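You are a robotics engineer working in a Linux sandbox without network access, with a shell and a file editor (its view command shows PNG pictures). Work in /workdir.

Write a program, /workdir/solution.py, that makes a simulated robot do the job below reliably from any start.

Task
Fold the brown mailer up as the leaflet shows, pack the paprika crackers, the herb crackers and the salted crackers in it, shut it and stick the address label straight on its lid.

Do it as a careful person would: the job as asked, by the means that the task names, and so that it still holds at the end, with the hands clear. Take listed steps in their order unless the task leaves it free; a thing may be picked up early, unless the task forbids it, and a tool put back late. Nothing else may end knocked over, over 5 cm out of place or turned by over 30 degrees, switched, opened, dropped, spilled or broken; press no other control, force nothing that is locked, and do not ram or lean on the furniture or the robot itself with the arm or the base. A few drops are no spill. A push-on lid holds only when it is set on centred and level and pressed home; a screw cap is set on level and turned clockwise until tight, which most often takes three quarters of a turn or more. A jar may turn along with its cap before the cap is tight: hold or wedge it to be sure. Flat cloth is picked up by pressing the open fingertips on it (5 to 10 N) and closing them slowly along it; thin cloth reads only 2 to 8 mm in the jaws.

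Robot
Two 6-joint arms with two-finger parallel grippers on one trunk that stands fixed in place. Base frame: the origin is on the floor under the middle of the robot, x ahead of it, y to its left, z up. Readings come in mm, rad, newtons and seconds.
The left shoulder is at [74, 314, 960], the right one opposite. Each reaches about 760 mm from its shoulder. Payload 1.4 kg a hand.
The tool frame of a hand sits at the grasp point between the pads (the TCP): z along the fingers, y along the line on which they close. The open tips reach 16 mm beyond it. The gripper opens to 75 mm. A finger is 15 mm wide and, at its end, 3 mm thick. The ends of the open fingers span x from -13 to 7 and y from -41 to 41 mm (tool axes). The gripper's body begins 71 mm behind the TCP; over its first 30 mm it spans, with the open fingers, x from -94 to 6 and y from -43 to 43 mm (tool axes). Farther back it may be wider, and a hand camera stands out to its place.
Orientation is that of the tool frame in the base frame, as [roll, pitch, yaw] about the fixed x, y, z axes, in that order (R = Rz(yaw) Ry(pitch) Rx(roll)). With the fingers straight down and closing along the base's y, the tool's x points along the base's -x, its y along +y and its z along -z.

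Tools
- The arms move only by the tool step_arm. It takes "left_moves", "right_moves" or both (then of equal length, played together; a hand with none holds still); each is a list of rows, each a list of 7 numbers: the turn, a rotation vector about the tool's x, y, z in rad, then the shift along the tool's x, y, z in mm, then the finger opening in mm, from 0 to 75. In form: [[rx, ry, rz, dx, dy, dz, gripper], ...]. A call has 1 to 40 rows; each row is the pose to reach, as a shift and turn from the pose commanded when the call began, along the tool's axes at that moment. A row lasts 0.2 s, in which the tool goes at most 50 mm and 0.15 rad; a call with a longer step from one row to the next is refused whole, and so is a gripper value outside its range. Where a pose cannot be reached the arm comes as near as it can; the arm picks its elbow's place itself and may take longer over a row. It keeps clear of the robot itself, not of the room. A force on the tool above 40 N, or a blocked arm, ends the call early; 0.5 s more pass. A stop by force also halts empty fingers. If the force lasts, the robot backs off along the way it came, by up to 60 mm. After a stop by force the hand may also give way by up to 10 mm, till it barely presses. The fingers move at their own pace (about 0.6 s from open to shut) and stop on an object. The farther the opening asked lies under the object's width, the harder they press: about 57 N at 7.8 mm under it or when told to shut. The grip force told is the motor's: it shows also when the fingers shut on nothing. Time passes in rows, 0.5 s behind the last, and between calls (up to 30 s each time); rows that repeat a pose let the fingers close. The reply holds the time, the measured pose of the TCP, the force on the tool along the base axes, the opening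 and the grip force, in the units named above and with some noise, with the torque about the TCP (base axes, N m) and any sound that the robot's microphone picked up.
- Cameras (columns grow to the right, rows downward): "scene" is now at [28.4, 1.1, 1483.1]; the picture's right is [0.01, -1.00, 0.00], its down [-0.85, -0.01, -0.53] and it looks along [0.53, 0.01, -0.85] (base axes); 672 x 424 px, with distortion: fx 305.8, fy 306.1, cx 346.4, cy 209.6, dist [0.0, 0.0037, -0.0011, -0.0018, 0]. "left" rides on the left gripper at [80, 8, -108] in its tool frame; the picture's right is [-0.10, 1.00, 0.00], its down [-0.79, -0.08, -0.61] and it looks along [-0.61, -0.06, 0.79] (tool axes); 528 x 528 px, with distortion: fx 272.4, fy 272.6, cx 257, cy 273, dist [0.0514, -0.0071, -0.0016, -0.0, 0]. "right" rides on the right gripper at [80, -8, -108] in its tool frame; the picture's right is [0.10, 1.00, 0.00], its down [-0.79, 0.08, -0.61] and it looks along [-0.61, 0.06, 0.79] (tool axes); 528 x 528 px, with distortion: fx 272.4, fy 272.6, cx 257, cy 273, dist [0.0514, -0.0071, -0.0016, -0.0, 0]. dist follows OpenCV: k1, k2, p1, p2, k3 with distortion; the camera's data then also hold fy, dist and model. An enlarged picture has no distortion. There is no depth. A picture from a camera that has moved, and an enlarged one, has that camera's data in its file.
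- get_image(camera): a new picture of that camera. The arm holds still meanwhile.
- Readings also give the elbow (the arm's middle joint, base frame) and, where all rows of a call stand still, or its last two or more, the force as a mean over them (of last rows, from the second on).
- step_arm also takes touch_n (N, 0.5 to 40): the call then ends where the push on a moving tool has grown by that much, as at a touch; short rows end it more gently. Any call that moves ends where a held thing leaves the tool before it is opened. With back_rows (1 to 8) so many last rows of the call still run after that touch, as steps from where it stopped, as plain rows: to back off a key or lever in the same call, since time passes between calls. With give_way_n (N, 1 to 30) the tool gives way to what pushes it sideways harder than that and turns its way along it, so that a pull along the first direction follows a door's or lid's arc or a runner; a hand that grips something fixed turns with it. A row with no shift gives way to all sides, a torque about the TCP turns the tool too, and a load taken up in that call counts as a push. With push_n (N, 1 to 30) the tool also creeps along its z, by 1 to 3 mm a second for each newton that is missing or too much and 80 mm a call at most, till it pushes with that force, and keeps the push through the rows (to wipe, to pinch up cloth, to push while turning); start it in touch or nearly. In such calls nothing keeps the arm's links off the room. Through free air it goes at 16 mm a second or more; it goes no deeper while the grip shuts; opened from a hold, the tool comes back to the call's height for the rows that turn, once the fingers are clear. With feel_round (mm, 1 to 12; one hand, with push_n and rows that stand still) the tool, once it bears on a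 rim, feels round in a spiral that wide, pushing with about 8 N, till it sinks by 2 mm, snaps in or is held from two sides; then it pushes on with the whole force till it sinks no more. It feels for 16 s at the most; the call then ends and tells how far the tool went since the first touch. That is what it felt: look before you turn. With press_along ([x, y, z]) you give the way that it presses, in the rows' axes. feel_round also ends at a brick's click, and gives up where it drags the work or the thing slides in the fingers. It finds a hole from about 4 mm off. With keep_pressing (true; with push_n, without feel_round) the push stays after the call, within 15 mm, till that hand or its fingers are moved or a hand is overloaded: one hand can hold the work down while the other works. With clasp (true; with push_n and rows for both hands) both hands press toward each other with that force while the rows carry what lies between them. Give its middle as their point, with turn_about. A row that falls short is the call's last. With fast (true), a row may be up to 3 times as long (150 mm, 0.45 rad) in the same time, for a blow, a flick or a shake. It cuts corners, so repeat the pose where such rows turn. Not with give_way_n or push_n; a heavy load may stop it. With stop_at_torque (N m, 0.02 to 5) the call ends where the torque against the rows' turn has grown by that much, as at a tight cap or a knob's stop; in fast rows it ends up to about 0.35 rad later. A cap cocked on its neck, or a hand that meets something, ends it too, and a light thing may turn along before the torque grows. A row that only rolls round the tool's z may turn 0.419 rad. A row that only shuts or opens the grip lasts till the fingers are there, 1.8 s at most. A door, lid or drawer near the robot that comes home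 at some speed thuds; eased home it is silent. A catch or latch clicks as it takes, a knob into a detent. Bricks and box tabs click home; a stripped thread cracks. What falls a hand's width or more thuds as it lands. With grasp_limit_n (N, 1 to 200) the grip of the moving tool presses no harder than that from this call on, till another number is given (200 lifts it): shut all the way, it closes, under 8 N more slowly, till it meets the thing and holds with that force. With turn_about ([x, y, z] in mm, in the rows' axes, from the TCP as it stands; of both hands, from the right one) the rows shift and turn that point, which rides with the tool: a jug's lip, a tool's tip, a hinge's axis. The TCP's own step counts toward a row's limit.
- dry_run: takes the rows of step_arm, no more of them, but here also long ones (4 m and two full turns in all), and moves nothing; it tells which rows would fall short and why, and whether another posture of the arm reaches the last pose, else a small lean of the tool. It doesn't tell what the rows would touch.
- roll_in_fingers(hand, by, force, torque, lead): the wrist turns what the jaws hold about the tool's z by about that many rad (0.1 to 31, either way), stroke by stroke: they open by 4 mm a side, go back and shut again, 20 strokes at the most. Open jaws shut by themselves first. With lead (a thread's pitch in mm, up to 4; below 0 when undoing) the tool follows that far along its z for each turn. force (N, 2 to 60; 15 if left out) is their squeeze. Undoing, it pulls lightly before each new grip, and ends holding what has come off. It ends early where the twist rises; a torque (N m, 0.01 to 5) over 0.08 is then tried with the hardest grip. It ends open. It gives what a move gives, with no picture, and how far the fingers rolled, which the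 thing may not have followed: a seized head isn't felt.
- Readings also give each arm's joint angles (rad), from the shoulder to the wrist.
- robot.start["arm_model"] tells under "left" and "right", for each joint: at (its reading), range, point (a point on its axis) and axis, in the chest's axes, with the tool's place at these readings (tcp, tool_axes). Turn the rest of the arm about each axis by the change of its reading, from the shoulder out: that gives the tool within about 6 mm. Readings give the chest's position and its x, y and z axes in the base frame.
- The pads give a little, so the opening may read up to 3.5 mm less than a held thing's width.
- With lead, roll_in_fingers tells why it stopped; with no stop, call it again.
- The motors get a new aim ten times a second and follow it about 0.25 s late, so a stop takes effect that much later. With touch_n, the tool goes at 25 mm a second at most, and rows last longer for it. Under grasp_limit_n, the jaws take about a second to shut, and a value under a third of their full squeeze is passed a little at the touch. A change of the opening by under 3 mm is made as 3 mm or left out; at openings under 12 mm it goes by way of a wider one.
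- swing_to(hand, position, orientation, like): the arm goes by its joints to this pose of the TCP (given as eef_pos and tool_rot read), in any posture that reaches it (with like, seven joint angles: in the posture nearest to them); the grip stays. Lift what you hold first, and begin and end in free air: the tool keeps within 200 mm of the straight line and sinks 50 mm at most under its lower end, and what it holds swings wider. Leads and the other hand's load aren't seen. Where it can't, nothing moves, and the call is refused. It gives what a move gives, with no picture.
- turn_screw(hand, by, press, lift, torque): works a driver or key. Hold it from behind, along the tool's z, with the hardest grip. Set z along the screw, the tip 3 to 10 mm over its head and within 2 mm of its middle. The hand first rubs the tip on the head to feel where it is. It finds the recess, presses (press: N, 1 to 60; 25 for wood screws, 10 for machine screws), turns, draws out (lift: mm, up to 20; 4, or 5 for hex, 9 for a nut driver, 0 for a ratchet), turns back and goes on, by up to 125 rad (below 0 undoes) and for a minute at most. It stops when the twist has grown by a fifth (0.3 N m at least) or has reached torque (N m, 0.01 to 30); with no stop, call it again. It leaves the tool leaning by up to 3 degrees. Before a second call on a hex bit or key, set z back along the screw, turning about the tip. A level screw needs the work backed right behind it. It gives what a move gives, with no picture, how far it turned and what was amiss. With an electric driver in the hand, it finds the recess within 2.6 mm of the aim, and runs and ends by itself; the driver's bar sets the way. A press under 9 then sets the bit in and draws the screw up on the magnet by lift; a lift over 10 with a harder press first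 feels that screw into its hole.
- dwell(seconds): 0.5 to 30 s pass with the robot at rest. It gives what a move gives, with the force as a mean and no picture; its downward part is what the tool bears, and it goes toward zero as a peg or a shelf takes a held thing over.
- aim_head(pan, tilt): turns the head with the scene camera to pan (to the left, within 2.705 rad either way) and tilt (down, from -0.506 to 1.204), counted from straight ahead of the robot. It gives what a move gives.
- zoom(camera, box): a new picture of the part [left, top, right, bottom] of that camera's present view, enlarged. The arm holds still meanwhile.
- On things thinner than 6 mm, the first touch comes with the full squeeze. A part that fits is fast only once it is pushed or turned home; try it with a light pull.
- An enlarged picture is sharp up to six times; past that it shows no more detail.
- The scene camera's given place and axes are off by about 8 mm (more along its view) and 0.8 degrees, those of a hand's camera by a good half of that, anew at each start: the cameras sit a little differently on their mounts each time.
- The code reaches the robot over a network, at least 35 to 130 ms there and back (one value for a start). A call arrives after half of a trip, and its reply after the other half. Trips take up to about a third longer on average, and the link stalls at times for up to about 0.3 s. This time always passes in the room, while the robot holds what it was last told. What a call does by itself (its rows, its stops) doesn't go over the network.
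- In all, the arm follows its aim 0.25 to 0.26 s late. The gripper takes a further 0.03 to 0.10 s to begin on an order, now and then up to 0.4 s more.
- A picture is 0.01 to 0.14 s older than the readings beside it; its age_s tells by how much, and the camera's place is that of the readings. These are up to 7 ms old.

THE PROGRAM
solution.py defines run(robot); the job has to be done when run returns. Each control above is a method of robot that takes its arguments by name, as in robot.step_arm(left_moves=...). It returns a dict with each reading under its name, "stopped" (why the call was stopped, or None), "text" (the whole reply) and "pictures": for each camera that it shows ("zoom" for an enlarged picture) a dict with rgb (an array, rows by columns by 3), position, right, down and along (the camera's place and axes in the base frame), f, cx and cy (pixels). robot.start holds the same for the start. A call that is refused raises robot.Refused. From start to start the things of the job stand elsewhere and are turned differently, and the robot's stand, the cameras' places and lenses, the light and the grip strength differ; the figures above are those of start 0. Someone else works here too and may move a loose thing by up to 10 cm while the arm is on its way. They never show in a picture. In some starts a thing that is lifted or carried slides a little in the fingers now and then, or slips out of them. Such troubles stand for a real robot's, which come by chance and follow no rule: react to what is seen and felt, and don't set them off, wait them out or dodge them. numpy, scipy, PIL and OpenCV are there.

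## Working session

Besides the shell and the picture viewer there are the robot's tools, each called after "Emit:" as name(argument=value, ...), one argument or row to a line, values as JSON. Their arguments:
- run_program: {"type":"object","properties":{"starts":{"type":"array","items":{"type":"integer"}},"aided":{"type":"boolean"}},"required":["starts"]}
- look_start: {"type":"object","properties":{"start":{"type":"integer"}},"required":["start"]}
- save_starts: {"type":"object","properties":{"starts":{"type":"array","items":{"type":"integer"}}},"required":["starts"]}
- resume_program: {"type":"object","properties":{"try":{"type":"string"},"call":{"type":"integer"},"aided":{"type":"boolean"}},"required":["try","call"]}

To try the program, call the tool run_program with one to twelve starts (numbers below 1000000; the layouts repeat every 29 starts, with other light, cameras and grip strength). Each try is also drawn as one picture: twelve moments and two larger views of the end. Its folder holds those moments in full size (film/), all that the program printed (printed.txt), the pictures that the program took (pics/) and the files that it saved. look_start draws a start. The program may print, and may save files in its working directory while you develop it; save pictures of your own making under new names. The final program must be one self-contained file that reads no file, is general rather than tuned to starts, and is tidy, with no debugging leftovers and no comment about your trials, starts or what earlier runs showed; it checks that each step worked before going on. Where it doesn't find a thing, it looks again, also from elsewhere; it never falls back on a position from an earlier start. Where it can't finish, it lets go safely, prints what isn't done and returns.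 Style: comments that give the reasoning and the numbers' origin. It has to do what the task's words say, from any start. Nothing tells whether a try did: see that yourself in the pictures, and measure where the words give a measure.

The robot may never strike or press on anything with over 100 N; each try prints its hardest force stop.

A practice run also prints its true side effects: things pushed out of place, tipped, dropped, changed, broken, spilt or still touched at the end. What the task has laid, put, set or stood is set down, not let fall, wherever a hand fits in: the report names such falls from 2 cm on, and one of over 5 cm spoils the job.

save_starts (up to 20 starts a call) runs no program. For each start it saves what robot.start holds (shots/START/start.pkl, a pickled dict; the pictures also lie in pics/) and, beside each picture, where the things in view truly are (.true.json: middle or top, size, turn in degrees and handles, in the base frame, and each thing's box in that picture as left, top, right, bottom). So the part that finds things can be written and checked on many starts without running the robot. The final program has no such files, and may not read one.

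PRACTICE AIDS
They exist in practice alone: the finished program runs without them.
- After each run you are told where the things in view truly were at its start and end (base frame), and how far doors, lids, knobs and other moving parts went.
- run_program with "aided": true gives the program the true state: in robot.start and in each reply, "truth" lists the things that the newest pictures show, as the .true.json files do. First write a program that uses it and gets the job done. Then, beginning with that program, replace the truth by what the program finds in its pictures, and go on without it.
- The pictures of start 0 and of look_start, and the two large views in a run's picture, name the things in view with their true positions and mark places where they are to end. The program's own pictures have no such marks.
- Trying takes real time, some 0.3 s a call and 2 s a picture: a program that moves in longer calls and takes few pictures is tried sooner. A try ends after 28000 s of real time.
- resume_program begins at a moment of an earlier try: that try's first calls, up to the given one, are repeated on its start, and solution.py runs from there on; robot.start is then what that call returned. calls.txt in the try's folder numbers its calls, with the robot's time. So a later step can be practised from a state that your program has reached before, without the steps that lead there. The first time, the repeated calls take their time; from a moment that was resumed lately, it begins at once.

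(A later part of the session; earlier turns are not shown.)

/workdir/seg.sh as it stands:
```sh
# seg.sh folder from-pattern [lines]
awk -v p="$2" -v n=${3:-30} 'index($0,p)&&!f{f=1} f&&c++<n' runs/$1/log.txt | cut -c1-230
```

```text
truly, parts that move: brown mailer left inner wall turns from 90 (shut) to 0 (open) degrees: 0 at the start, 0 to 109.4 on the way, 98.9 at the end; brown mailer left wall top turns from 90 (shut) to 0 (open) degrees: 0 at the start, 0 to 99 on the way, 81.5 at the end; brown mailer left front ear turns from 90 (shut) to 0 (open) degrees: -0 at the start, -0 to 147.8 on the way, 89.5 at the end; brown mailer left outer wall turns from 90 (shut) to 0 (open) degrees: -0 at the start, -0 to 90.5 on the way, 89.7 at the end; brown mailer front wall turns from 90 (shut) to 0 (open) degrees: 0 at the start, -4.5 to 129.1 on the way, 89.6 at the end; brown mailer right front ear turns from 90 (shut) to 0 (open) degrees: -0 at the start, -0 to 145.3 on the way, 89.5 at the end; brown mailer left back ear turns from 90 (shut) to 0 (open) degrees: 0 at the start, -0.4 to 152.6 on the way, 89.5 at the end; brown mailer right outer wall turns from 90 (shut) to 0 (open) degrees: -0 at the start, -0 to 90.5 on the way, 89.5 at the end
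roll side wall 2 over: the arm was stopped: a pose is out of reach
backing off: the mailer is not to be made out
roll side wall 2 over: the mailer is not to be made out
backing off: the mailer is not to be made out
roll side wall 2 over: the mailer is not to be made out
backing off: the mailer is not to be made out
quit at roll side wall 2 over: the mailer is not to be made out t 450 wall 2022

start 34: the program ran to its end; ended at 539 s after 273 calls; force stops 0; side effects: none; picture: runs/085_start34/film.png
truly, at the start (base frame, mm): brown mailer middle [450.0, -120.0, 741.0], turned -90.0 degrees; paprika crackers middle [415.0, 313.0, 753.0], turned -174.0 degrees; brown mailer inside top [454.0, -120.0, 743.0], turned -90.0 degrees; herb crackers middle [419.0, 238.0, 753.0], turned 179.0 degrees; salted crackers middle [422.0, 163.0, 753.0], turned -175.0 degrees; address label middle [442.0, -450.0, 815.0], turned -90.0 degrees; brown mailer front wall middle [365.0, -120.0, 741.0], turned to 0.0 degrees (shut 90.0, open 0.0); brown mailer left front ear middle [366.0, 0.0, 741.0], turned to -0.0 degrees (shut 90.0, open 0.0); brown mailer right front ear middle [366.0, -240.0, 741.0], turned to -0.0 degrees (shut 90.0, open 0.0); brown mailer left inner wall middle [450.0, 72.0, 741.0], turned to 0.0 degrees (shut 90.0, open 0.0); brown mailer left outer wall middle [450.0, 8.0, 741.0], turned to -0.0 degrees (shut 90.0, open 0.0); order tray middle [419.0, 238.0, 746.0], turned -177.0 degrees; brown mailer left wall top middle [450.0, 40.0, 741.0], turned to 0.0 degrees (shut 90.0, open 0.0); brown mailer right outer wall middle [450.0, -248.0, 741.0], turned to -0.0 degrees (shut 90.0, open 0.0); brown mailer right wall top middle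 [450.0, -280.0, 741.0], turned to 0.0 degrees (shut 90.0, open 0.0); brown mailer back wall middle [536.0, -120.0, 741.0], turned to -0.0 degrees (shut 90.0, open 0.0)
truly, at the end (base frame, mm): brown mailer middle [409.0, -102.0, 741.0], turned -101.0 degrees; paprika crackers middle [412.0, -100.0, 752.0], turned 169.0 degrees; brown mailer inside top [413.0, -103.0, 743.0], turned -101.0 degrees; herb crackers middle [419.0, 238.0, 753.0], turned 179.0 degrees; salted crackers middle [422.0, 163.0, 753.0], turned -175.0 degrees; address label middle [442.0, -450.0, 815.0], turned -90.0 degrees; order tray middle [419.0, 238.0, 746.0], turned -177.0 degrees; brown mailer left wall top middle [426.0, -9.0, 799.0], turned to 92.8 degrees (shut 90.0, open 0.0); brown mailer left outer wall middle [427.0, -5.0, 771.0], turned to 89.5 degrees (shut 90.0, open 0.0); brown mailer left inner wall middle [425.0, -13.0, 771.0], turned to 86.5 degrees (shut 90.0, open 0.0); brown mailer left lid wing middle [487.0, -7.0, 855.0], turned to -2.1 degrees (shut 90.0, open 0.0); brown mailer right lid wing middle [450.0, -220.0, 855.0], turned to -9.1 degrees (shut 90.0, open 0.0); brown mailer tuck flap middle [468.0, -113.0, 935.0], turned to 0.9 degrees (shut 90.0, open 0.0); brown mailer front wall middle [353.0, -92.0, 770.0], turned to 90.2 degrees (shut 90.0, open 0.0); label feeder middle [485.0, -450.0, 777.0], turned -90.0 degrees; brown mailer lid middle [466.0, -113.0, 854.0], turned to -0.7 degrees (shut 90.0, open 0.0)
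truly, parts that move: brown mailer front wall turns from 90 (shut) to 0 (open) degrees: 0 at the start, -4 to 128.7 on the way, 90.2 at the end; brown mailer left front ear turns from 90 (shut) to 0 (open) degrees: -0 at the start, -0 to 148.1 on the way, 89.5 at the end; brown mailer right front ear turns from 90 (shut) to 0 (open) degrees: -0 at the start, -0 to 146.4 on the way, 89.5 at the end; brown mailer left inner wall turns from 90 (shut) to 0 (open) degrees: 0 at the start, 0 to 111.9 on the way, 86.5 at the end; brown mailer left outer wall turns from 90 (shut) to 0 (open) degrees: -0 at the start, -0 to 90.4 on the way, 89.5 at the end; brown mailer left wall top turns from 90 (shut) to 0 (open) degrees: 0 at the start, -0.1 to 99 on the way, 92.8 at the end; brown mailer right outer wall turns from 90 (shut) to 0 (open) degrees: -0 at the start, -1 to 90.5 on the way, 89.5 at the end; brown mailer right wall top turns from 90 (shut) to 0 (open) degrees: 0 at the start, -0.2 to 98.5 on the way, 90.8 at the end
roll side wall 2 over: the left hand has not got what it should hold
pack cracker box 2: the herb crackers are no longer where they were
pack cracker box 2: the herb crackers are no longer where they were
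quit at pack cracker box 2: the herb crackers are no longer where they were t 539 wall 1500

start 35: the program ran to its end; ended at 85 s after 56 calls; force stops 0; side effects: none; picture: runs/085_start35/film.png
truly, at the start (base frame, mm): brown mailer middle [477.0, 100.0, 741.0], turned -75.0 degrees; paprika crackers middle [440.0, 420.0, 753.0], turned -87.0 degrees; brown mailer inside top [480.0, 102.0, 743.0], turned -75.0 degrees; herb crackers middle [515.0, 420.0, 753.0], turned -94.0 degrees; salted crackers middle [590.0, 420.0, 753.0], turned -88.0 degrees; address label middle [455.0, -264.0, 815.0], turned -96.0 degrees; label feeder middle [497.0, -269.0, 777.0], turned -96.0 degrees; spice jar middle [326.0, -469.0, 1340.0], turned -167.0 degrees; spice jar middle [419.0, -473.0, 1340.0], turned 168.0 degrees; order tray middle [515.0, 420.0, 746.0], turned -90.0 degrees; brown mailer right front ear middle [427.0, -37.0, 741.0], turned to -0.0 degrees (shut 90.0, open 0.0); brown mailer left inner wall middle [426.0, 285.0, 741.0], turned to 0.0 degrees (shut 90.0, open 0.0); lid middle [419.0, -473.0, 1384.0], turned 168.0 degrees; brown mailer right inner wall middle [527.0, -84.0, 741.0], turned to 0.0 degrees (shut 90.0, open 0.0)
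truly, at the end (base frame, mm): brown mailer middle [477.0, 100.0, 741.0], turned -75.0 degrees; paprika crackers middle [440.0, 420.0, 753.0], turned -87.0 degrees; brown mailer inside top [480.0, 102.0, 743.0], turned -75.0 degrees; herb crackers middle [515.0, 420.0, 753.0], turned -94.0 degrees; salted crackers middle [590.0, 420.0, 753.0], turned -88.0 degrees; brown mailer right inner wall middle [527.0, -84.0, 741.0], turned to 0.0 degrees (shut 90.0, open 0.0); brown mailer right back ear middle [589.0, 7.0, 741.0], turned to 0.0 degrees (shut 90.0, open 0.0); brown mailer right wall top middle [519.0, -54.0, 741.0], turned to 0.0 degrees (shut 90.0, open 0.0); brown mailer left inner wall middle [426.0, 285.0, 741.0], turned to 0.0 degrees (shut 90.0, open 0.0); brown mailer left back ear middle [526.0, 238.0, 741.0], turned to 0.0 degrees (shut 90.0, open 0.0); brown mailer left wall top middle [435.0, 255.0, 741.0], turned to 0.0 degrees (shut 90.0, open 0.0); brown mailer right outer wall middle [510.0, -23.0, 741.0], turned to -0.0 degrees (shut 90.0, open 0.0); brown mailer left outer wall middle [443.0, 224.0, 741.0], turned to -0.0 degrees (shut 90.0, open 0.0); order tray middle [515.0, 420.0, 746.0], turned -90.0 degrees; brown mailer left lid wing middle [613.0, 250.0, 741.0], turned to 0.0 degrees (shut 90.0, open 0.0); brown mailer right lid wing middle [669.0, 41.0, 741.0], turned to 0.0 degrees (shut 90.0, open 0.0)
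truly, parts that move: brown mailer right front ear turns from 90 (shut) to 0 (open) degrees: -0 at the start, -0 to -0 on the way, -0 at the end; brown mailer left inner wall turns from 90 (shut) to 0 (open) degrees: 0 at the start, 0 to 0 on the way, 0 at the end; brown mailer right inner wall turns from 90 (shut) to 0 (open) degrees: 0 at the start, 0 to 0 on the way, 0 at the end; brown mailer left wall top turns from 90 (shut) to 0 (open) degrees: 0 at the start, 0 to 0 on the way, 0 at the end; brown mailer left outer wall turns from 90 (shut) to 0 (open) degrees: -0 at the start, -0 to -0 on the way, -0 at the end; brown mailer left front ear turns from 90 (shut) to 0 (open) degrees: -0 at the start, -0 to -0 on the way, -0 at the end; brown mailer left back ear turns from 90 (shut) to 0 (open) degrees: 0 at the start, 0 to 0 on the way, 0 at the end; brown mailer left lid wing turns from 90 (shut) to 0 (open) degrees: 0 at the start, 0 to 0 on the way, 0 at the end
s.reply if 'out of reach' in k])
                                                                                           ~~~~~~~~~^^
  File "solution.py", line 2525, in changes
    if abs(v-s.shown.get(k,0))>2.5: s.shown[k]=v; o.append('%s=%d'%(short(k),v))
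       ^^^^^^^^^^^^^^^^^^^^^^^^^^^
ValueError: The truth value of an array with more than one element is ambiguous. Use a.any() or a.all()

start 36: the program ran to its end; ended at 645 s after 248 calls; force stops 1, the hardest at 40 N; side effects: mailer left side is still touched; mailer left inner is still touched; picture: runs/085_start36/film.png
truly, at the start (base frame, mm): brown mailer middle [409.0, -101.0, 741.0], turned -68.0 degrees; paprika crackers middle [516.0, 245.0, 753.0], turned -95.0 degrees; brown mailer inside top [413.0, -100.0, 743.0], turned -68.0 degrees; herb crackers middle [590.0, 234.0, 753.0], turned -102.0 degrees; salted crackers middle [665.0, 224.0, 753.0], turned -96.0 degrees; address label middle [401.0, -464.0, 815.0], turned -95.0 degrees; brown mailer front wall middle [330.0, -133.0, 741.0], turned to 0.0 degrees (shut 90.0, open 0.0); brown mailer right front ear middle [375.0, -244.0, 741.0], turned to -0.0 degrees (shut 90.0, open 0.0); brown mailer left front ear middle [286.0, -21.0, 741.0], turned to -0.0 degrees (shut 90.0, open 0.0); brown mailer right outer wall middle [456.0, -220.0, 741.0], turned to -0.0 degrees (shut 90.0, open 0.0); brown mailer left outer wall middle [361.0, 17.0, 741.0], turned to -0.0 degrees (shut 90.0, open 0.0); brown mailer right wall top middle [468.0, -250.0, 741.0], turned to 0.0 degrees (shut 90.0, open 0.0); brown mailer left wall top middle [349.0, 47.0, 741.0], turned to 0.0 degrees (shut 90.0, open 0.0); brown mailer back wall middle [488.0, -69.0, 741.0], turned to -0.0 degrees (shut 90.0, open 0.0); brown mailer right inner wall middle [480.0, -279.0, 741.0], turned to 0.0 degrees (shut 90.0, open 0.0); brown mailer right back ear middle [532.0, -181.0, 741.0],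 turned to 0.0 degrees (shut 90.0, open 0.0)
truly, at the end (base frame, mm): brown mailer middle [450.0, 301.0, 1063.0], turned -75.0 degrees; paprika crackers middle [516.0, 247.0, 753.0], turned -96.0 degrees; brown mailer inside top [454.0, 302.0, 1065.0], turned -75.0 degrees; herb crackers middle [590.0, 235.0, 753.0], turned -103.0 degrees; salted crackers middle [664.0, 224.0, 753.0], turned -97.0 degrees; address label middle [401.0, -464.0, 815.0], turned -95.0 degrees; brown mailer left front ear middle [392.0, 379.0, 1100.0], turned to 89.5 degrees (shut 90.0, open 0.0); brown mailer left outer wall middle [421.0, 389.0, 1107.0], turned to 89.6 degrees (shut 90.0, open 0.0); brown mailer left inner wall middle [423.0, 383.0, 1107.0], turned to 97.3 degrees (shut 90.0, open 0.0); brown mailer left wall top middle [419.0, 380.0, 1135.0], turned to 83.1 degrees (shut 90.0, open 0.0); brown mailer left back ear middle [453.0, 394.0, 1110.0], turned to 89.5 degrees (shut 90.0, open 0.0); brown mailer front wall middle [392.0, 282.0, 1082.0], turned to 89.6 degrees (shut 90.0, open 0.0); brown mailer back wall middle [501.0, 309.0, 1100.0], turned to 89.6 degrees (shut 90.0, open 0.0); brown mailer left lid wing middle [465.0, 396.0, 1200.0], turned to -1.8 degrees (shut 90.0, open 0.0); brown mailer lid middle [493.0, 293.0, 1182.0], turned to -0.8 degrees (shut 90.0, open 0.0); brown mailer right inner wall middle [470.0, 208.0, 1076.0], turned to 87.3 degrees (shut 90.0, open 0.0)
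truly, parts that move: brown mailer front wall turns from 90 (shut) to 0 (open) degrees: 0 at the start, -3.4 to 128.9 on the way, 89.6 at the end; brown mailer right front ear turns from 90 (shut) to 0 (open) degrees: -0 at the start, -0 to 146.8 on the way, 89.5 at the end; brown mailer left front ear turns from 90 (shut) to 0 (open) degrees: -0 at the start, -0 to 143.4 on the way, 89.5 at the end; brown mailer right outer wall turns from 90 (shut) to 0 (open) degrees: -0 at the start, -3 to 90.5 on the way, 89.5 at the end; brown mailer left outer wall turns from 90 (shut) to 0 (open) degrees: -0 at the start, -0 to 90.3 on the way, 89.6 at the end; brown mailer right wall top turns from 90 (shut) to 0 (open) degrees: 0 at the start, -0.2 to 96.5 on the way, 92.3 at the end; brown mailer left wall top turns from 90 (shut) to 0 (open) degrees: 0 at the start, -0.1 to 98.8 on the way, 83.1 at the end; brown mailer back wall turns from 90 (shut) to 0 (open) degrees: -0 at the start, -1 to 89.6 on the way, 89.6 at the end
roll side wall 2 over: the arm was stopped: a pose is out of reach
backing off: the mailer is not to be made out
roll side wall 2 over: the mailer is not to be made out
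backing off: the mailer is not to be made out
roll side wall 2 over: the mailer is not to be made out
backing off: the mailer is not to be made out
quit at roll side wall 2 over: the mailer is not to be made out t 457 wall 2050

start 37: the program ran to its end; ended at 735 s after 371 calls; force stops 0; side effects: none; picture: runs/085_start37/film.png
truly, at the start (base frame, mm): brown mailer middle [393.0, -52.0, 741.0], turned -86.0 degrees; paprika crackers middle [393.0, 271.0, 753.0], turned -102.0 degrees; brown mailer inside top [397.0, -52.0, 743.0], turned -86.0 degrees; herb crackers middle [465.0, 251.0, 753.0], turned -109.0 degrees; salted crackers middle [538.0, 231.0, 753.0], turned -103.0 degrees; address label middle [392.0, -450.0, 815.0], turned -90.0 degrees; label feeder middle [435.0, -450.0, 777.0], turned -90.0 degrees; brown mailer right inner wall middle [405.0, -243.0, 741.0], turned to 0.0 degrees (shut 90.0, open 0.0); brown mailer right wall top middle [403.0, -212.0, 741.0], turned to 0.0 degrees (shut 90.0, open 0.0); brown mailer right front ear middle [316.0, -177.0, 741.0], turned to -0.0 degrees (shut 90.0, open 0.0); brown mailer right outer wall middle [401.0, -179.0, 741.0], turned to -0.0 degrees (shut 90.0, open 0.0); order tray middle [465.0, 251.0, 746.0], turned -105.0 degrees; brown mailer right back ear middle [484.0, -167.0, 741.0], turned to 0.0 degrees (shut 90.0, open 0.0); brown mailer left inner wall middle [381.0, 139.0, 741.0], turned to 0.0 degrees (shut 90.0, open 0.0)
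truly, at the end (base frame, mm): brown mailer middle [413.0, -31.0, 741.0], turned -91.0 degrees; salted crackers middle [414.0, 17.0, 752.0], turned -1.0 degrees; address label middle [413.0, -51.0, 799.0], turned -86.0 degrees; label feeder middle [435.0, -450.0, 777.0], turned -90.0 degrees; order tray middle [465.0, 251.0, 746.0], turned -105.0 degrees; brown mailer right wall top middle [412.0, -126.0, 799.0], turned to 92.3 degrees (shut 90.0, open 0.0); brown mailer right outer wall middle [412.0, -130.0, 771.0], turned to 89.5 degrees (shut 90.0, open 0.0); brown mailer right lid wing middle [413.0, -118.0, 776.0], turned to 90.0 degrees (shut 90.0, open 0.0); brown mailer right front ear middle [380.0, -126.0, 769.0], turned to 89.5 degrees (shut 90.0, open 0.0); brown mailer right inner wall middle [412.0, -122.0, 771.0], turned to 87.0 degrees (shut 90.0, open 0.0); brown mailer right back ear middle [443.0, -127.0, 769.0], turned to 89.5 degrees (shut 90.0, open 0.0); brown mailer left wall top middle [414.0, 64.0, 799.0], turned to 91.3 degrees (shut 90.0, open 0.0)
truly, parts that move: brown mailer right inner wall turns from 90 (shut) to 0 (open) degrees: 0 at the start, 0 to 109.9 on the way, 87 at the end; brown mailer right wall top turns from 90 (shut) to 0 (open) degrees: 0 at the start, -0.3 to 98.3 on the way, 92.3 at the end; brown mailer right front ear turns from 90 (shut) to 0 (open) degrees: -0 at the start, -0 to 146.7 on the way, 89.5 at the end; brown mailer right outer wall turns from 90 (shut) to 0 (open) degrees: -0 at the start, -0.2 to 90.4 on the way, 89.5 at the end; brown mailer right back ear turns from 90 (shut) to 0 (open) degrees: 0 at the start, -0.6 to 151 on the way, 89.5 at the end; brown mailer left inner wall turns from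 90 (shut) to 0 (open) degrees: 0 at the start, 0 to 111.5 on the way, 88 at the end; brown mailer left wall top turns from 90 (shut) to 0 (open) degrees: 0 at the start, 0 to 95.8 on the way, 91.3 at the end; brown mailer right lid wing turns from 90 (shut) to 0 (open) degrees: 0 at the start, -6.4 to 172 on the way, 90 at the end
The label lies 4.9 degrees from straight.
left: [] t 734 wall 2204

start 38: the program ran to its end; ended at 735 s after 374 calls; force stops 0; side effects: none; picture: runs/085_start38/film.png
truly, at the start (base frame, mm): brown mailer middle [451.0, 20.0, 741.0], turned -98.0 degrees; paprika crackers middle [422.0, 346.0, 753.0], turned -94.0 degrees; brown mailer inside top [455.0, 19.0, 743.0], turned -98.0 degrees; herb crackers middle [497.0, 337.0, 753.0], turned -101.0 degrees; salted crackers middle [571.0, 328.0, 753.0], turned -95.0 degrees; address label middle [443.0, -384.0, 815.0], turned -73.0 degrees; brown mailer right front ear middle [351.0, -86.0, 741.0], turned to -0.0 degrees (shut 90.0, open 0.0); brown mailer front wall middle [367.0, 32.0, 741.0], turned to 0.0 degrees (shut 90.0, open 0.0); brown mailer right outer wall middle [433.0, -106.0, 741.0], turned to -0.0 degrees (shut 90.0, open 0.0); brown mailer right wall top middle [428.0, -138.0, 741.0], turned to 0.0 degrees (shut 90.0, open 0.0); brown mailer left front ear middle [385.0, 151.0, 741.0], turned to -0.0 degrees (shut 90.0, open 0.0); brown mailer right inner wall middle [423.0, -170.0, 741.0], turned to 0.0 degrees (shut 90.0, open 0.0); brown mailer left inner wall middle [479.0, 210.0, 741.0], turned to 0.0 degrees (shut 90.0, open 0.0); brown mailer left wall top middle [474.0, 178.0, 741.0], turned to 0.0 degrees (shut 90.0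, open 0.0); brown mailer left outer wall middle [470.0, 146.0, 741.0], turned to -0.0 degrees (shut 90.0, open 0.0); order tray middle [497.0, 337.0, 746.0], turned -97.0 degrees
truly, at the end (base frame, mm): brown mailer middle [425.0, -36.0, 741.0], turned -84.0 degrees; salted crackers middle [424.0, 12.0, 752.0], turned -175.0 degrees; address label middle [430.0, -62.0, 799.0], turned -84.0 degrees; label feeder middle [484.0, -371.0, 777.0], turned -73.0 degrees; order tray middle [497.0, 337.0, 746.0], turned -97.0 degrees; brown mailer right wall top middle [434.0, -131.0, 799.0], turned to 92.6 degrees (shut 90.0, open 0.0); brown mailer right front ear middle [402.0, -134.0, 769.0], turned to 89.5 degrees (shut 90.0, open 0.0); brown mailer right outer wall middle [434.0, -134.0, 771.0], turned to 89.5 degrees (shut 90.0, open 0.0); brown mailer right lid wing middle [434.0, -123.0, 776.0], turned to 89.3 degrees (shut 90.0, open 0.0); brown mailer right inner wall middle [434.0, -127.0, 771.0], turned to 86.7 degrees (shut 90.0, open 0.0); brown mailer left wall top middle [415.0, 59.0, 800.0], turned to 86.7 degrees (shut 90.0, open 0.0)
truly, parts that move: brown mailer right front ear turns from 90 (shut) to 0 (open) degrees: -0 at the start, -0 to 145 on the way, 89.5 at the end; brown mailer front wall turns from 90 (shut) to 0 (open) degrees: 0 at the start, -3.1 to 128.5 on the way, 89.3 at the end; brown mailer right outer wall turns from 90 (shut) to 0 (open) degrees: -0 at the start, -0 to 90.4 on the way, 89.5 at the end; brown mailer right wall top turns from 90 (shut) to 0 (open) degrees: 0 at the start, 0 to 98.6 on the way, 92.6 at the end; brown mailer left front ear turns from 90 (shut) to 0 (open) degrees: -0 at the start, -0 to 147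 on the way, 89.5 at the end; brown mailer right inner wall turns from 90 (shut) to 0 (open) degrees: 0 at the start, 0 to 108.4 on the way, 86.7 at the end; brown mailer left inner wall turns from 90 (shut) to 0 (open) degrees: 0 at the start, -0.1 to 108.5 on the way, 92.5 at the end; brown mailer left wall top turns from 90 (shut) to 0 (open) degrees: 0 at the start, -0.4 to 94.6 on the way, 86.7 at the end
The label lies 0.3 degrees from straight.
left: [] t 734 wall 2199

start 39: the program ran to its end; ended at 739 s after 366 calls; force stops 0; side effects: none; picture: runs/085_start39/film.png
truly, at the start (base frame, mm): brown mailer middle [350.0, -6.0, 741.0], turned -86.0 degrees; paprika crackers middle [340.0, 320.0, 753.0], turned -87.0 degrees; brown mailer inside top [354.0, -6.0, 743.0], turned -86.0 degrees; herb crackers middle [415.0, 320.0, 753.0], turned -94.0 degrees; salted crackers middle [490.0, 320.0, 753.0], turned -88.0 degrees; address label middle [378.0, -371.0, 815.0], turned -82.0 degrees; brown mailer front wall middle [265.0, -13.0, 741.0], turned to 0.0 degrees (shut 90.0, open 0.0); brown mailer right front ear middle [275.0, -132.0, 741.0], turned to -0.0 degrees (shut 90.0, open 0.0); brown mailer right outer wall middle [360.0, -133.0, 741.0], turned to -0.0 degrees (shut 90.0, open 0.0); brown mailer right wall top middle [362.0, -166.0, 741.0], turned to 0.0 degrees (shut 90.0, open 0.0); brown mailer left front ear middle [257.0, 107.0, 741.0], turned to -0.0 degrees (shut 90.0, open 0.0); brown mailer right inner wall middle [365.0, -197.0, 741.0], turned to 0.0 degrees (shut 90.0, open 0.0); brown mailer back wall middle [436.0, 0.0, 741.0], turned to -0.0 degrees (shut 90.0, open 0.0); brown mailer right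 back ear middle [443.0, -119.0, 741.0], turned to 0.0 degrees (shut 90.0, open 0.0); brown mailer left outer wall middle [340.0, 121.0, 741.0], turned to -0.0 degrees (shut 90.0, open 0.0); brown mailer left wall top middle [338.0, 153.0, 741.0], turned to 0.0 degrees (shut 90.0, open 0.0)
truly, at the end (base frame, mm): brown mailer middle [436.0, -1.0, 741.0], turned -85.0 degrees; salted crackers middle [433.0, 47.0, 752.0], turned 5.0 degrees; address label middle [443.0, -23.0, 799.0], turned -85.0 degrees; label feeder middle [421.0, -365.0, 777.0], turned -82.0 degrees; order tray middle [415.0, 320.0, 746.0], turned -90.0 degrees; brown mailer left wall top middle [427.0, 94.0, 799.0], turned to 92.1 degrees (shut 90.0, open 0.0); brown mailer right wall top middle [444.0, -95.0, 799.0], turned to 92.6 degrees (shut 90.0, open 0.0); brown mailer left outer wall middle [427.0, 98.0, 771.0], turned to 89.5 degrees (shut 90.0, open 0.0); brown mailer right front ear middle [412.0, -98.0, 769.0], turned to 89.5 degrees (shut 90.0, open 0.0); brown mailer left front ear middle [396.0, 91.0, 769.0], turned to 89.5 degrees (shut 90.0, open 0.0); brown mailer right outer wall middle [444.0, -99.0, 771.0], turned to 89.5 degrees (shut 90.0, open 0.0); brown mailer left inner wall middle [428.0, 91.0, 771.0], turned to 87.2 degrees (shut 90.0, open 0.0); brown mailer left lid wing middle [429.0, 81.0, 776.0], turned to 103.1 degrees (shut 90.0, open 0.0); brown mailer right lid wing middle [444.0, -87.0, 776.0], turned to 90.4 degrees (shut 90.0, open 0.0); brown mailer right inner wall middle [444.0, -92.0, 771.0], turned to 86.7 degrees (shut 90.0, open 0.0)
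truly, parts that move: brown mailer front wall turns from 90 (shut) to 0 (open) degrees: 0 at the start, -4.1 to 129.1 on the way, 89.3 at the end; brown mailer right front ear turns from 90 (shut) to 0 (open) degrees: -0 at the start, -0 to 147.6 on the way, 89.5 at the end; brown mailer right outer wall turns from 90 (shut) to 0 (open) degrees: -0 at the start, -0.4 to 90.4 on the way, 89.5 at the end; brown mailer right wall top turns from 90 (shut) to 0 (open) degrees: 0 at the start, -0.2 to 98.5 on the way, 92.6 at the end; brown mailer left front ear turns from 90 (shut) to 0 (open) degrees: -0 at the start, -0 to 148.6 on the way, 89.5 at the end; brown mailer right inner wall turns from 90 (shut) to 0 (open) degrees: 0 at the start, 0 to 110.1 on the way, 86.7 at the end; brown mailer back wall turns from 90 (shut) to 0 (open) degrees: -0 at the start, -1 to 91.3 on the way, 91.1 at the end; brown mailer right back ear turns from 90 (shut) to 0 (open) degrees: 0 at the start, 0 to 151.8 on the way, 89.5 at the end
The label lies 0.1 degrees from straight.
left: [] t 738 wall 2230

start 40: the program ran to its end; ended at 747 s after 374 calls; force stops 0; side effects: none; picture: runs/085_start40/film.png
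truly, at the start (base frame, mm): brown mailer middle [387.0, -7.0, 741.0], turned -77.0 degrees; paprika crackers middle [462.0, 305.0, 753.0], turned -102.0 degrees; brown mailer inside top [391.0, -6.0, 743.0], turned -77.0 degrees; herb crackers middle [535.0, 285.0, 753.0], turned -109.0 degrees; salted crackers middle [607.0, 266.0, 753.0], turned -103.0 degrees; address label middle [411.0, -412.0, 815.0], turned -89.0 degrees; brown mailer right front ear middle [332.0, -143.0, 741.0], turned to -0.0 degrees (shut 90.0, open 0.0); brown mailer front wall middle [304.0, -27.0, 741.0], turned to -0.0 degrees (shut 90.0, open 0.0); brown mailer right outer wall middle [416.0, -131.0, 741.0], turned to -0.0 degrees (shut 90.0, open 0.0); brown mailer right wall top middle [423.0, -163.0, 741.0], turned to 0.0 degrees (shut 90.0, open 0.0); brown mailer right inner wall middle [430.0, -194.0, 741.0], turned to 0.0 degrees (shut 90.0, open 0.0); brown mailer right back ear middle [496.0, -105.0, 741.0], turned to 0.0 degrees (shut 90.0, open 0.0); brown mailer back wall middle [470.0, 12.0, 741.0], turned to -0.0 degrees (shut 90.0, open 0.0); brown mailer left front ear middle [278.0, 90.0, 741.0], turned to -0.0 degrees (shut 90.0, open 0.0); brown mailer left outer wall middle [358.0, 117.0, 741.0], turned to -0.0 degrees (shut 90.0, open 0.0); brown mailer left wall top middle [351.0, 148.0, 741.0], turned to 0.0 degrees (shut 90.0, open 0.0)
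truly, at the end (base frame, mm): brown mailer middle [417.0, 10.0, 741.0], turned -84.0 degrees; salted crackers middle [413.0, 63.0, 752.0], turned -175.0 degrees; address label middle [420.0, -12.0, 799.0], turned -83.0 degrees; label feeder middle [454.0, -412.0, 777.0], turned -89.0 degrees; order tray middle [535.0, 285.0, 746.0], turned -105.0 degrees; brown mailer left wall top middle [408.0, 104.0, 799.0], turned to 92.4 degrees (shut 90.0, open 0.0); brown mailer right wall top middle [427.0, -85.0, 799.0], turned to 91.6 degrees (shut 90.0, open 0.0); brown mailer left outer wall middle [407.0, 108.0, 771.0], turned to 89.5 degrees (shut 90.0, open 0.0); brown mailer left front ear middle [376.0, 101.0, 769.0], turned to 89.5 degrees (shut 90.0, open 0.0); brown mailer left inner wall middle [408.0, 101.0, 771.0], turned to 86.9 degrees (shut 90.0, open 0.0); brown mailer left lid wing middle [410.0, 92.0, 776.0], turned to 102.3 degrees (shut 90.0, open 0.0); brown mailer right front ear middle [395.0, -88.0, 769.0], turned to 89.5 degrees (shut 90.0, open 0.0); brown mailer right outer wall middle [427.0, -88.0, 771.0], turned to 89.5 degrees (shut 90.0, open 0.0); brown mailer right lid wing middle [427.0, -77.0, 776.0], turned to 90.2 degrees (shut 90.0, open 0.0); brown mailer right inner wall middle [427.0, -81.0, 771.0], turned to 87.7 degrees (shut 90.0, open 0.0)
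truly, parts that move: brown mailer right front ear turns from 90 (shut) to 0 (open) degrees: -0 at the start, -0 to 146.2 on the way, 89.5 at the end; brown mailer front wall turns from 90 (shut) to 0 (open) degrees: -0 at the start, -4.2 to 129.2 on the way, 89.3 at the end; brown mailer right outer wall turns from 90 (shut) to 0 (open) degrees: -0 at the start, -0.6 to 90.5 on the way, 89.5 at the end; brown mailer right wall top turns from 90 (shut) to 0 (open) degrees: 0 at the start, -0.3 to 96.5 on the way, 91.6 at the end; brown mailer right inner wall turns from 90 (shut) to 0 (open) degrees: 0 at the start, 0 to 109.8 on the way, 87.7 at the end; brown mailer right back ear turns from 90 (shut) to 0 (open) degrees: 0 at the start, -1.2 to 154.7 on the way, 89.5 at the end; brown mailer back wall turns from 90 (shut) to 0 (open) degrees: -0 at the start, -1.8 to 91.3 on the way, 91.1 at the end; brown mailer left front ear turns from 90 (shut) to 0 (open) degrees: -0 at the start, -0 to 141.5 on the way, 89.5 at the end
The label lies 1.1 degrees from straight.
left: [] t 746 wall 2215

start 41: the program ran to its end; ended at 721 s after 373 calls; force stops 0; side effects: none; picture: runs/085_start41/film.png
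truly, at the start (base frame, mm): brown mailer middle [426.0, 37.0, 741.0], turned -83.0 degrees; paprika crackers middle [512.0, 365.0, 753.0], turned -86.0 degrees; brown mailer inside top [430.0, 37.0, 743.0], turned -83.0 degrees; herb crackers middle [587.0, 366.0, 753.0], turned -93.0 degrees; salted crackers middle [662.0, 367.0, 753.0], turned -87.0 degrees; address label middle [386.0, -327.0, 815.0], turned -77.0 degrees; label feeder middle [428.0, -317.0, 777.0], turned -77.0 degrees; brown mailer right inner wall middle [449.0, -154.0, 741.0], turned to 0.0 degrees (shut 90.0, open 0.0); brown mailer right front ear middle [357.0, -92.0, 741.0], turned to -0.0 degrees (shut 90.0, open 0.0); brown mailer right wall top middle [445.0, -122.0, 741.0], turned to 0.0 degrees (shut 90.0, open 0.0); brown mailer right outer wall middle [441.0, -90.0, 741.0], turned to -0.0 degrees (shut 90.0, open 0.0); brown mailer left inner wall middle [403.0, 227.0, 741.0], turned to 0.0 degrees (shut 90.0, open 0.0); order tray middle [587.0, 366.0, 746.0], turned -89.0 degrees
truly, at the end (base frame, mm): brown mailer middle [440.0, 35.0, 741.0], turned -78.0 degrees; salted crackers middle [433.0, 86.0, 752.0], turned 12.0 degrees; address label middle [450.0, 16.0, 799.0], turned -78.0 degrees; label feeder middle [428.0, -317.0, 777.0], turned -77.0 degrees; spice jar middle [173.0, -523.0, 1340.0], turned -177.0 degrees; brown mailer left wall top middle [420.0, 128.0, 799.0], turned to 91.2 degrees (shut 90.0, open 0.0); order tray middle [587.0, 366.0, 746.0], turned -89.0 degrees; brown mailer left outer wall middle [419.0, 132.0, 771.0], turned to 89.5 degrees (shut 90.0, open 0.0); brown mailer left inner wall middle [421.0, 125.0, 771.0], turned to 88.1 degrees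 (shut 90.0, open 0.0); brown mailer left lid wing middle [423.0, 116.0, 776.0], turned to 103.1 degrees (shut 90.0, open 0.0); brown mailer left front ear middle [389.0, 121.0, 769.0], turned to 89.5 degrees (shut 90.0, open 0.0); brown mailer right wall top middle [461.0, -58.0, 799.0], turned to 92.4 degrees (shut 90.0, open 0.0)
truly, parts that move: brown mailer right inner wall turns from 90 (shut) to 0 (open) degrees: 0 at the start, 0 to 109.7 on the way, 86.9 at the end; brown mailer right front ear turns from 90 (shut) to 0 (open) degrees: -0 at the start, -0 to 145.4 on the way, 89.5 at the end; brown mailer right wall top turns from 90 (shut) to 0 (open) degrees: 0 at the start, 0 to 97.8 on the way, 92.4 at the end; brown mailer right outer wall turns from 90 (shut) to 0 (open) degrees: -0 at the start, -0 to 90.4 on the way, 89.5 at the end; brown mailer left inner wall turns from 90 (shut) to 0 (open) degrees: 0 at the start, 0 to 111.5 on the way, 88.1 at the end; brown mailer left wall top turns from 90 (shut) to 0 (open) degrees: 0 at the start, -0.3 to 98.1 on the way, 91.2 at the end; brown mailer left outer wall turns from 90 (shut) to 0 (open) degrees: -0 at the start, -0.5 to 90.5 on the way, 89.5 at the end; brown mailer left back ear turns from 90 (shut) to 0 (open) degrees: 0 at the start, -0.8 to 151.4 on the way, 89.5 at the end
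fold the lid's flaps: the move keeps being stopped
The label lies 1.0 degrees from straight.
left: [] t 721 wall 2220

start 43: the program ran to its end; ended at 532 s after 256 calls; force stops 0; side effects: mailer right side is still touched; mailer right roll is still touched; mailer right inner is still touched; mailer left side is still touched; mailer left inner is still touched; picture: runs/085_start43/film.png
truly, at the start (base frame, mm): brown mailer middle [468.0, 118.0, 741.0], turned -85.0 degrees; paprika crackers middle [636.0, 407.0, 753.0], turned 75.0 degrees; brown mailer inside top [472.0, 118.0, 743.0], turned -85.0 degrees; herb crackers middle [565.0, 431.0, 753.0], turned 68.0 degrees; salted crackers middle [494.0, 455.0, 753.0], turned 74.0 degrees; address label middle [422.0, -237.0, 815.0], turned -91.0 degrees; brown mailer right front ear middle [395.0, -9.0, 741.0], turned to -0.0 degrees (shut 90.0, open 0.0); brown mailer left inner wall middle [450.0, 308.0, 741.0], turned to 0.0 degrees (shut 90.0, open 0.0); brown mailer left front ear middle [373.0, 229.0, 741.0], turned to -0.0 degrees (shut 90.0, open 0.0); brown mailer left wall top middle [453.0, 277.0, 741.0], turned to 0.0 degrees (shut 90.0, open 0.0); brown mailer front wall middle [383.0, 110.0, 741.0], turned to 0.0 degrees (shut 90.0, open 0.0); brown mailer left outer wall middle [456.0, 245.0, 741.0], turned to -0.0 degrees (shut 90.0, open 0.0); brown mailer right outer wall middle [479.0, -9.0, 741.0], turned to -0.0 degrees (shut 90.0, open 0.0); brown mailer right wall top middle [482.0, -42.0, 741.0], turned to 0.0 degrees (shut 90.0, open 0.0); brown mailer right inner wall middle [485.0, -73.0, 741.0], turned to 0.0 degrees (shut 90.0, open 0.0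); order tray middle [565.0, 431.0, 746.0], turned 72.0 degrees
truly, at the end (base frame, mm): brown mailer middle [444.0, 172.0, 741.0], turned -97.0 degrees; paprika crackers middle [636.0, 407.0, 753.0], turned 75.0 degrees; brown mailer inside top [448.0, 172.0, 743.0], turned -97.0 degrees; herb crackers middle [565.0, 431.0, 753.0], turned 68.0 degrees; salted crackers middle [494.0, 455.0, 753.0], turned 74.0 degrees; brown mailer right inner wall middle [433.0, 85.0, 797.0], turned to 111.2 degrees (shut 90.0, open 0.0); brown mailer left inner wall middle [455.0, 263.0, 771.0], turned to 90.5 degrees (shut 90.0, open 0.0); brown mailer left outer wall middle [456.0, 270.0, 771.0], turned to 89.8 degrees (shut 90.0, open 0.0); brown mailer left wall top middle [455.0, 266.0, 800.0], turned to 90.0 degrees (shut 90.0, open 0.0); brown mailer left front ear middle [423.0, 270.0, 770.0], turned to 89.5 degrees (shut 90.0, open 0.0); brown mailer right wall top middle [430.0, 58.0, 801.0], turned to 8.1 degrees (shut 90.0, open 0.0); brown mailer right front ear middle [400.0, 81.0, 770.0], turned to 87.8 degrees (shut 90.0, open 0.0); brown mailer right outer wall middle [431.0, 67.0, 770.0], turned to 74.1 degrees (shut 90.0, open 0.0); brown mailer left back ear middle [486.0, 263.0, 769.0], turned to 89.5 degrees (shut 90.0, open 0.0); brown mailer right back ear middle [464.0, 79.0, 769.0], turned to 101.4 degrees (shut 90.0, open 0.0); brown mailer right lid wing middle [487.0, 58.0, 855.0], turned to -2.2 degrees (shut 90.0, open 0.0)
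truly, parts that move: brown mailer right front ear turns from 90 (shut) to 0 (open) degrees: -0 at the start, -0 to 146 on the way, 87.8 at the end; brown mailer left inner wall turns from 90 (shut) to 0 (open) degrees: 0 at the start, -0.1 to 110.2 on the way, 90.5 at the end; brown mailer left front ear turns from 90 (shut) to 0 (open) degrees: -0 at the start, -0 to 148.8 on the way, 89.5 at the end; brown mailer left wall top turns from 90 (shut) to 0 (open) degrees: 0 at the start, -0.3 to 98.5 on the way, 90 at the end; brown mailer front wall turns from 90 (shut) to 0 (open) degrees: 0 at the start, -4.1 to 128.8 on the way, 87.7 at the end; brown mailer left outer wall turns from 90 (shut) to 0 (open) degrees: -0 at the start, -2.1 to 90.5 on the way, 89.8 at the end; brown mailer right outer wall turns from 90 (shut) to 0 (open) degrees: -0 at the start, -0 to 90.4 on the way, 74.1 at the end; brown mailer right wall top turns from 90 (shut) to 0 (open) degrees: 0 at the start, -0.1 to 98.8 on the way, 8.1 at the end
roll side wall 2 over: the right hand has not got what it should hold
roll side wall 2 over: the right hand has not got what it should hold
roll side wall 2 over: the right hand has not got what it should hold
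quit at roll side wall 2 over: the right hand has not got what it should hold t 532 wall 1601
```

```bash
cd /workdir; bash seg.sh 085_start31 "===== pack cracker box 1" 50
```

```text
===== pack cracker box 1 call 209 t 436 wall 1238 [429.2 181.5  -5.1]
210 439s release/let_go x8 L(-37,96,91) e(1,1,2) F(1,1,0) w39.7   
211 441s release/move x7 L(-44,208,337) e(-2,1,1) F(0,0,-1) w39.7 L=-1  
212 445s park/move x13 R(22,-571,342) e(-2,-4,0) F(1,1,1) w0.0   
213 LOOK _run_code/pack_one 0.4s sh0.96  moved [0.7 2.8 0.9] err [ 2.   0.8 -0.5] 
215 BOX paprika False [-18.  261.7   4.  -75.7] err [-8.5  0.6  0. ]
216 BOX herb False [ 54.4 275.1   4.  -82.7] err [-10.4  -1.4   0. ]
217 BOX salted False [128.6 290.8   4.  -76.7] err [-9.2 -1.3  0. ]
218 449s pick_box/move x12 L(-19,267,66) e(-2,0,-2) F(-1,0,0) w61.7 off(-2,-1,0) tilt 0  
220 451s pack_one/pick_box x5 L(-21,261,11) e(-1,0,0) F(1,0,0) w61.7   
221 454s pack_one/pick_box x2 L(-21,261,11) e(-5,0,-3) F(-1,0,0) w41.2 papri(-22,259,13|-75,0)  
222 455s pack_one/pick_box x3 L(-21,261,71) e(-1,-1,0) F(0,0,-1) w41.2 papri(-19,258,75|-75,0)  
223 460s approach/move x17 L(-16,0,110) e(-5,4,-1) F(1,1,1) w41.2 papri(-22,4,112|0,1)  
224 STAYS approach/stays_put True [0.  0.1 0.1] 0.94
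225 462s pack_one/set_in x5 L(9,0,25) e(-3,2,-1) F(-1,-1,1) w41.2 papri(4,1,28|0,1)  
226 463s pack_one/set_in x4 L(9,0,10) e(-3,1,-2) F(0,1,2) w41.2 papri(4,1,12|0,0)  
227 466s pack_one/set_in x12 L(-31,0,105) e(0,1,-1) F(2,0,-1) w47.1   
228 468s park/move x8 L(-41,206,337) e(-4,-1,3) F(0,1,0) w47.1   
229 LOOK pack_one/check_packed 0.4s sh0.97  moved [ 0.3  0.  -0.1] err [ 2.3  0.8 -0.6] 
230 BOX paprika True [3.4 1.8 2.8 0.4] err [-11.3  -1.2   0. ]
===== pack cracker box 2 call 230 t 468 wall 1333 [430.2 184.3  -4.4]
231 LOOK _run_code/pack_one 0.3s sh0.96  moved [-0.   0.1  0. ] err [ 2.2  0.9 -0.6] 
233 BOX herb False [ 53.7 275.    4.  -82.7] err [-10.4  -1.5   0. ]
234 BOX salted False [127.9 290.8   4.  -76.7] err [-9.2 -1.4  0. ]
235 474s pick_box/move x14 L(53,280,66) e(11,-1,22) F(2,0,7) w62.3 off(-2,-1,1) tilt 3 papri(4,1,16|0,3)  
237 476s pack_one/pick_box x5 L(79,276,27) e(0,0,0) F(-4,0,-2) w62.3 B=88 B=89 lw=-4 off(30,-24,12) tilt 88 papri(51,3,26|-1,155) herb(75,286,12|86,0)  STOP stopped in row 5 (left hand): the arm was blocked; the commanded pose is 
TROUBLE pack cracker box 2 the arm was stopped: stopped in row 5 (left hand): the arm was blocked; the commanded pose is now the measured one
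239 478s recover/let_go x7 L(69,237,84) e(36,3,46) F(0,1,0) w62.3 off(33,-24,12) tilt 90 papri(59,4,12|0,179) herb(75,286,12|85,0)  
240 480s recover/move x9 L(-42,206,337) e(-14,2,26) F(1,0,0) w62.3   
242 482s park/move x1 R(13,-575,342) e(0,1,-2) F(-2,0,0) w0.0   
248 LOOK _run_code/recover 16.8s sh0.43 WIDE moved [0. 0. 0.] err [-30.8  26.7 -11.6] B 0>0(90) rfe 89>89(89) F 88>88(89) ro 89>89(89) rt 89>89(92) ri 89>89(86) lfe 90>90(89) rbe 90>90(89) lo 90>90(89) B 88>88(89) li 89>89(88) lt 
===== pack cracker box 2 call 248 t 483 wall 1421 [430.2 184.3  -4.3]
253 LOOK _run_code/pack_one 24.6s sh0.42 WIDE moved [0. 0. 0.] err [-30.8  26.7 -11.6] B 0>0(90) lw -7>-7(-3)
TROUBLE pack cracker box 2 the mailer is not to be made out
259 LOOK _run_code/recover 25.1s sh0.43 WIDE moved [0. 0. 0.] err [-30.8  26.7 -11.6] B 0>0(90) rfe 89>89(89) F 88>88(89) ro 89>89(89) rt 89>89(92) ri 89>89(86) lfe 90>90(89) rbe 90>90(89) lo 90>90(89) B 88>88(89) li 89>89(88) lt 
===== pack cracker box 2 call 259 t 483 wall 1583 [430.2 184.3  -4.3]
264 LOOK _run_code/pack_one 19.1s sh0.42 WIDE moved [0. 0. 0.] err [-30.8  26.7 -11.6] B 0>0(90) lw -7>-7(-3)
TROUBLE pack cracker box 2 the mailer is not to be made out
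270 LOOK _run_code/recover 17.7s sh0.43 WIDE moved [0. 0. 0.] err [-30.8  26.7 -11.6] B 0>0(90) rfe 89>89(89) F 88>88(89) ro 89>89(89) rt 89>89(92) ri 89>89(86) lfe 90>90(89) rbe 90>90(89) lo 90>90(89) B 88>88(89) li 89>89(88) lt 
===== pack cracker box 2 call 270 t 483 wall 1712 [430.2 184.3  -4.3]
275 LOOK _run_code/pack_one 24.3s sh0.43 WIDE moved [0. 0. 0.] err [-30.8  26.7 -11.6] B 0>0(90) lw -7>-7(-3)
TROUBLE pack cracker box 2 the mailer is not to be made out
```

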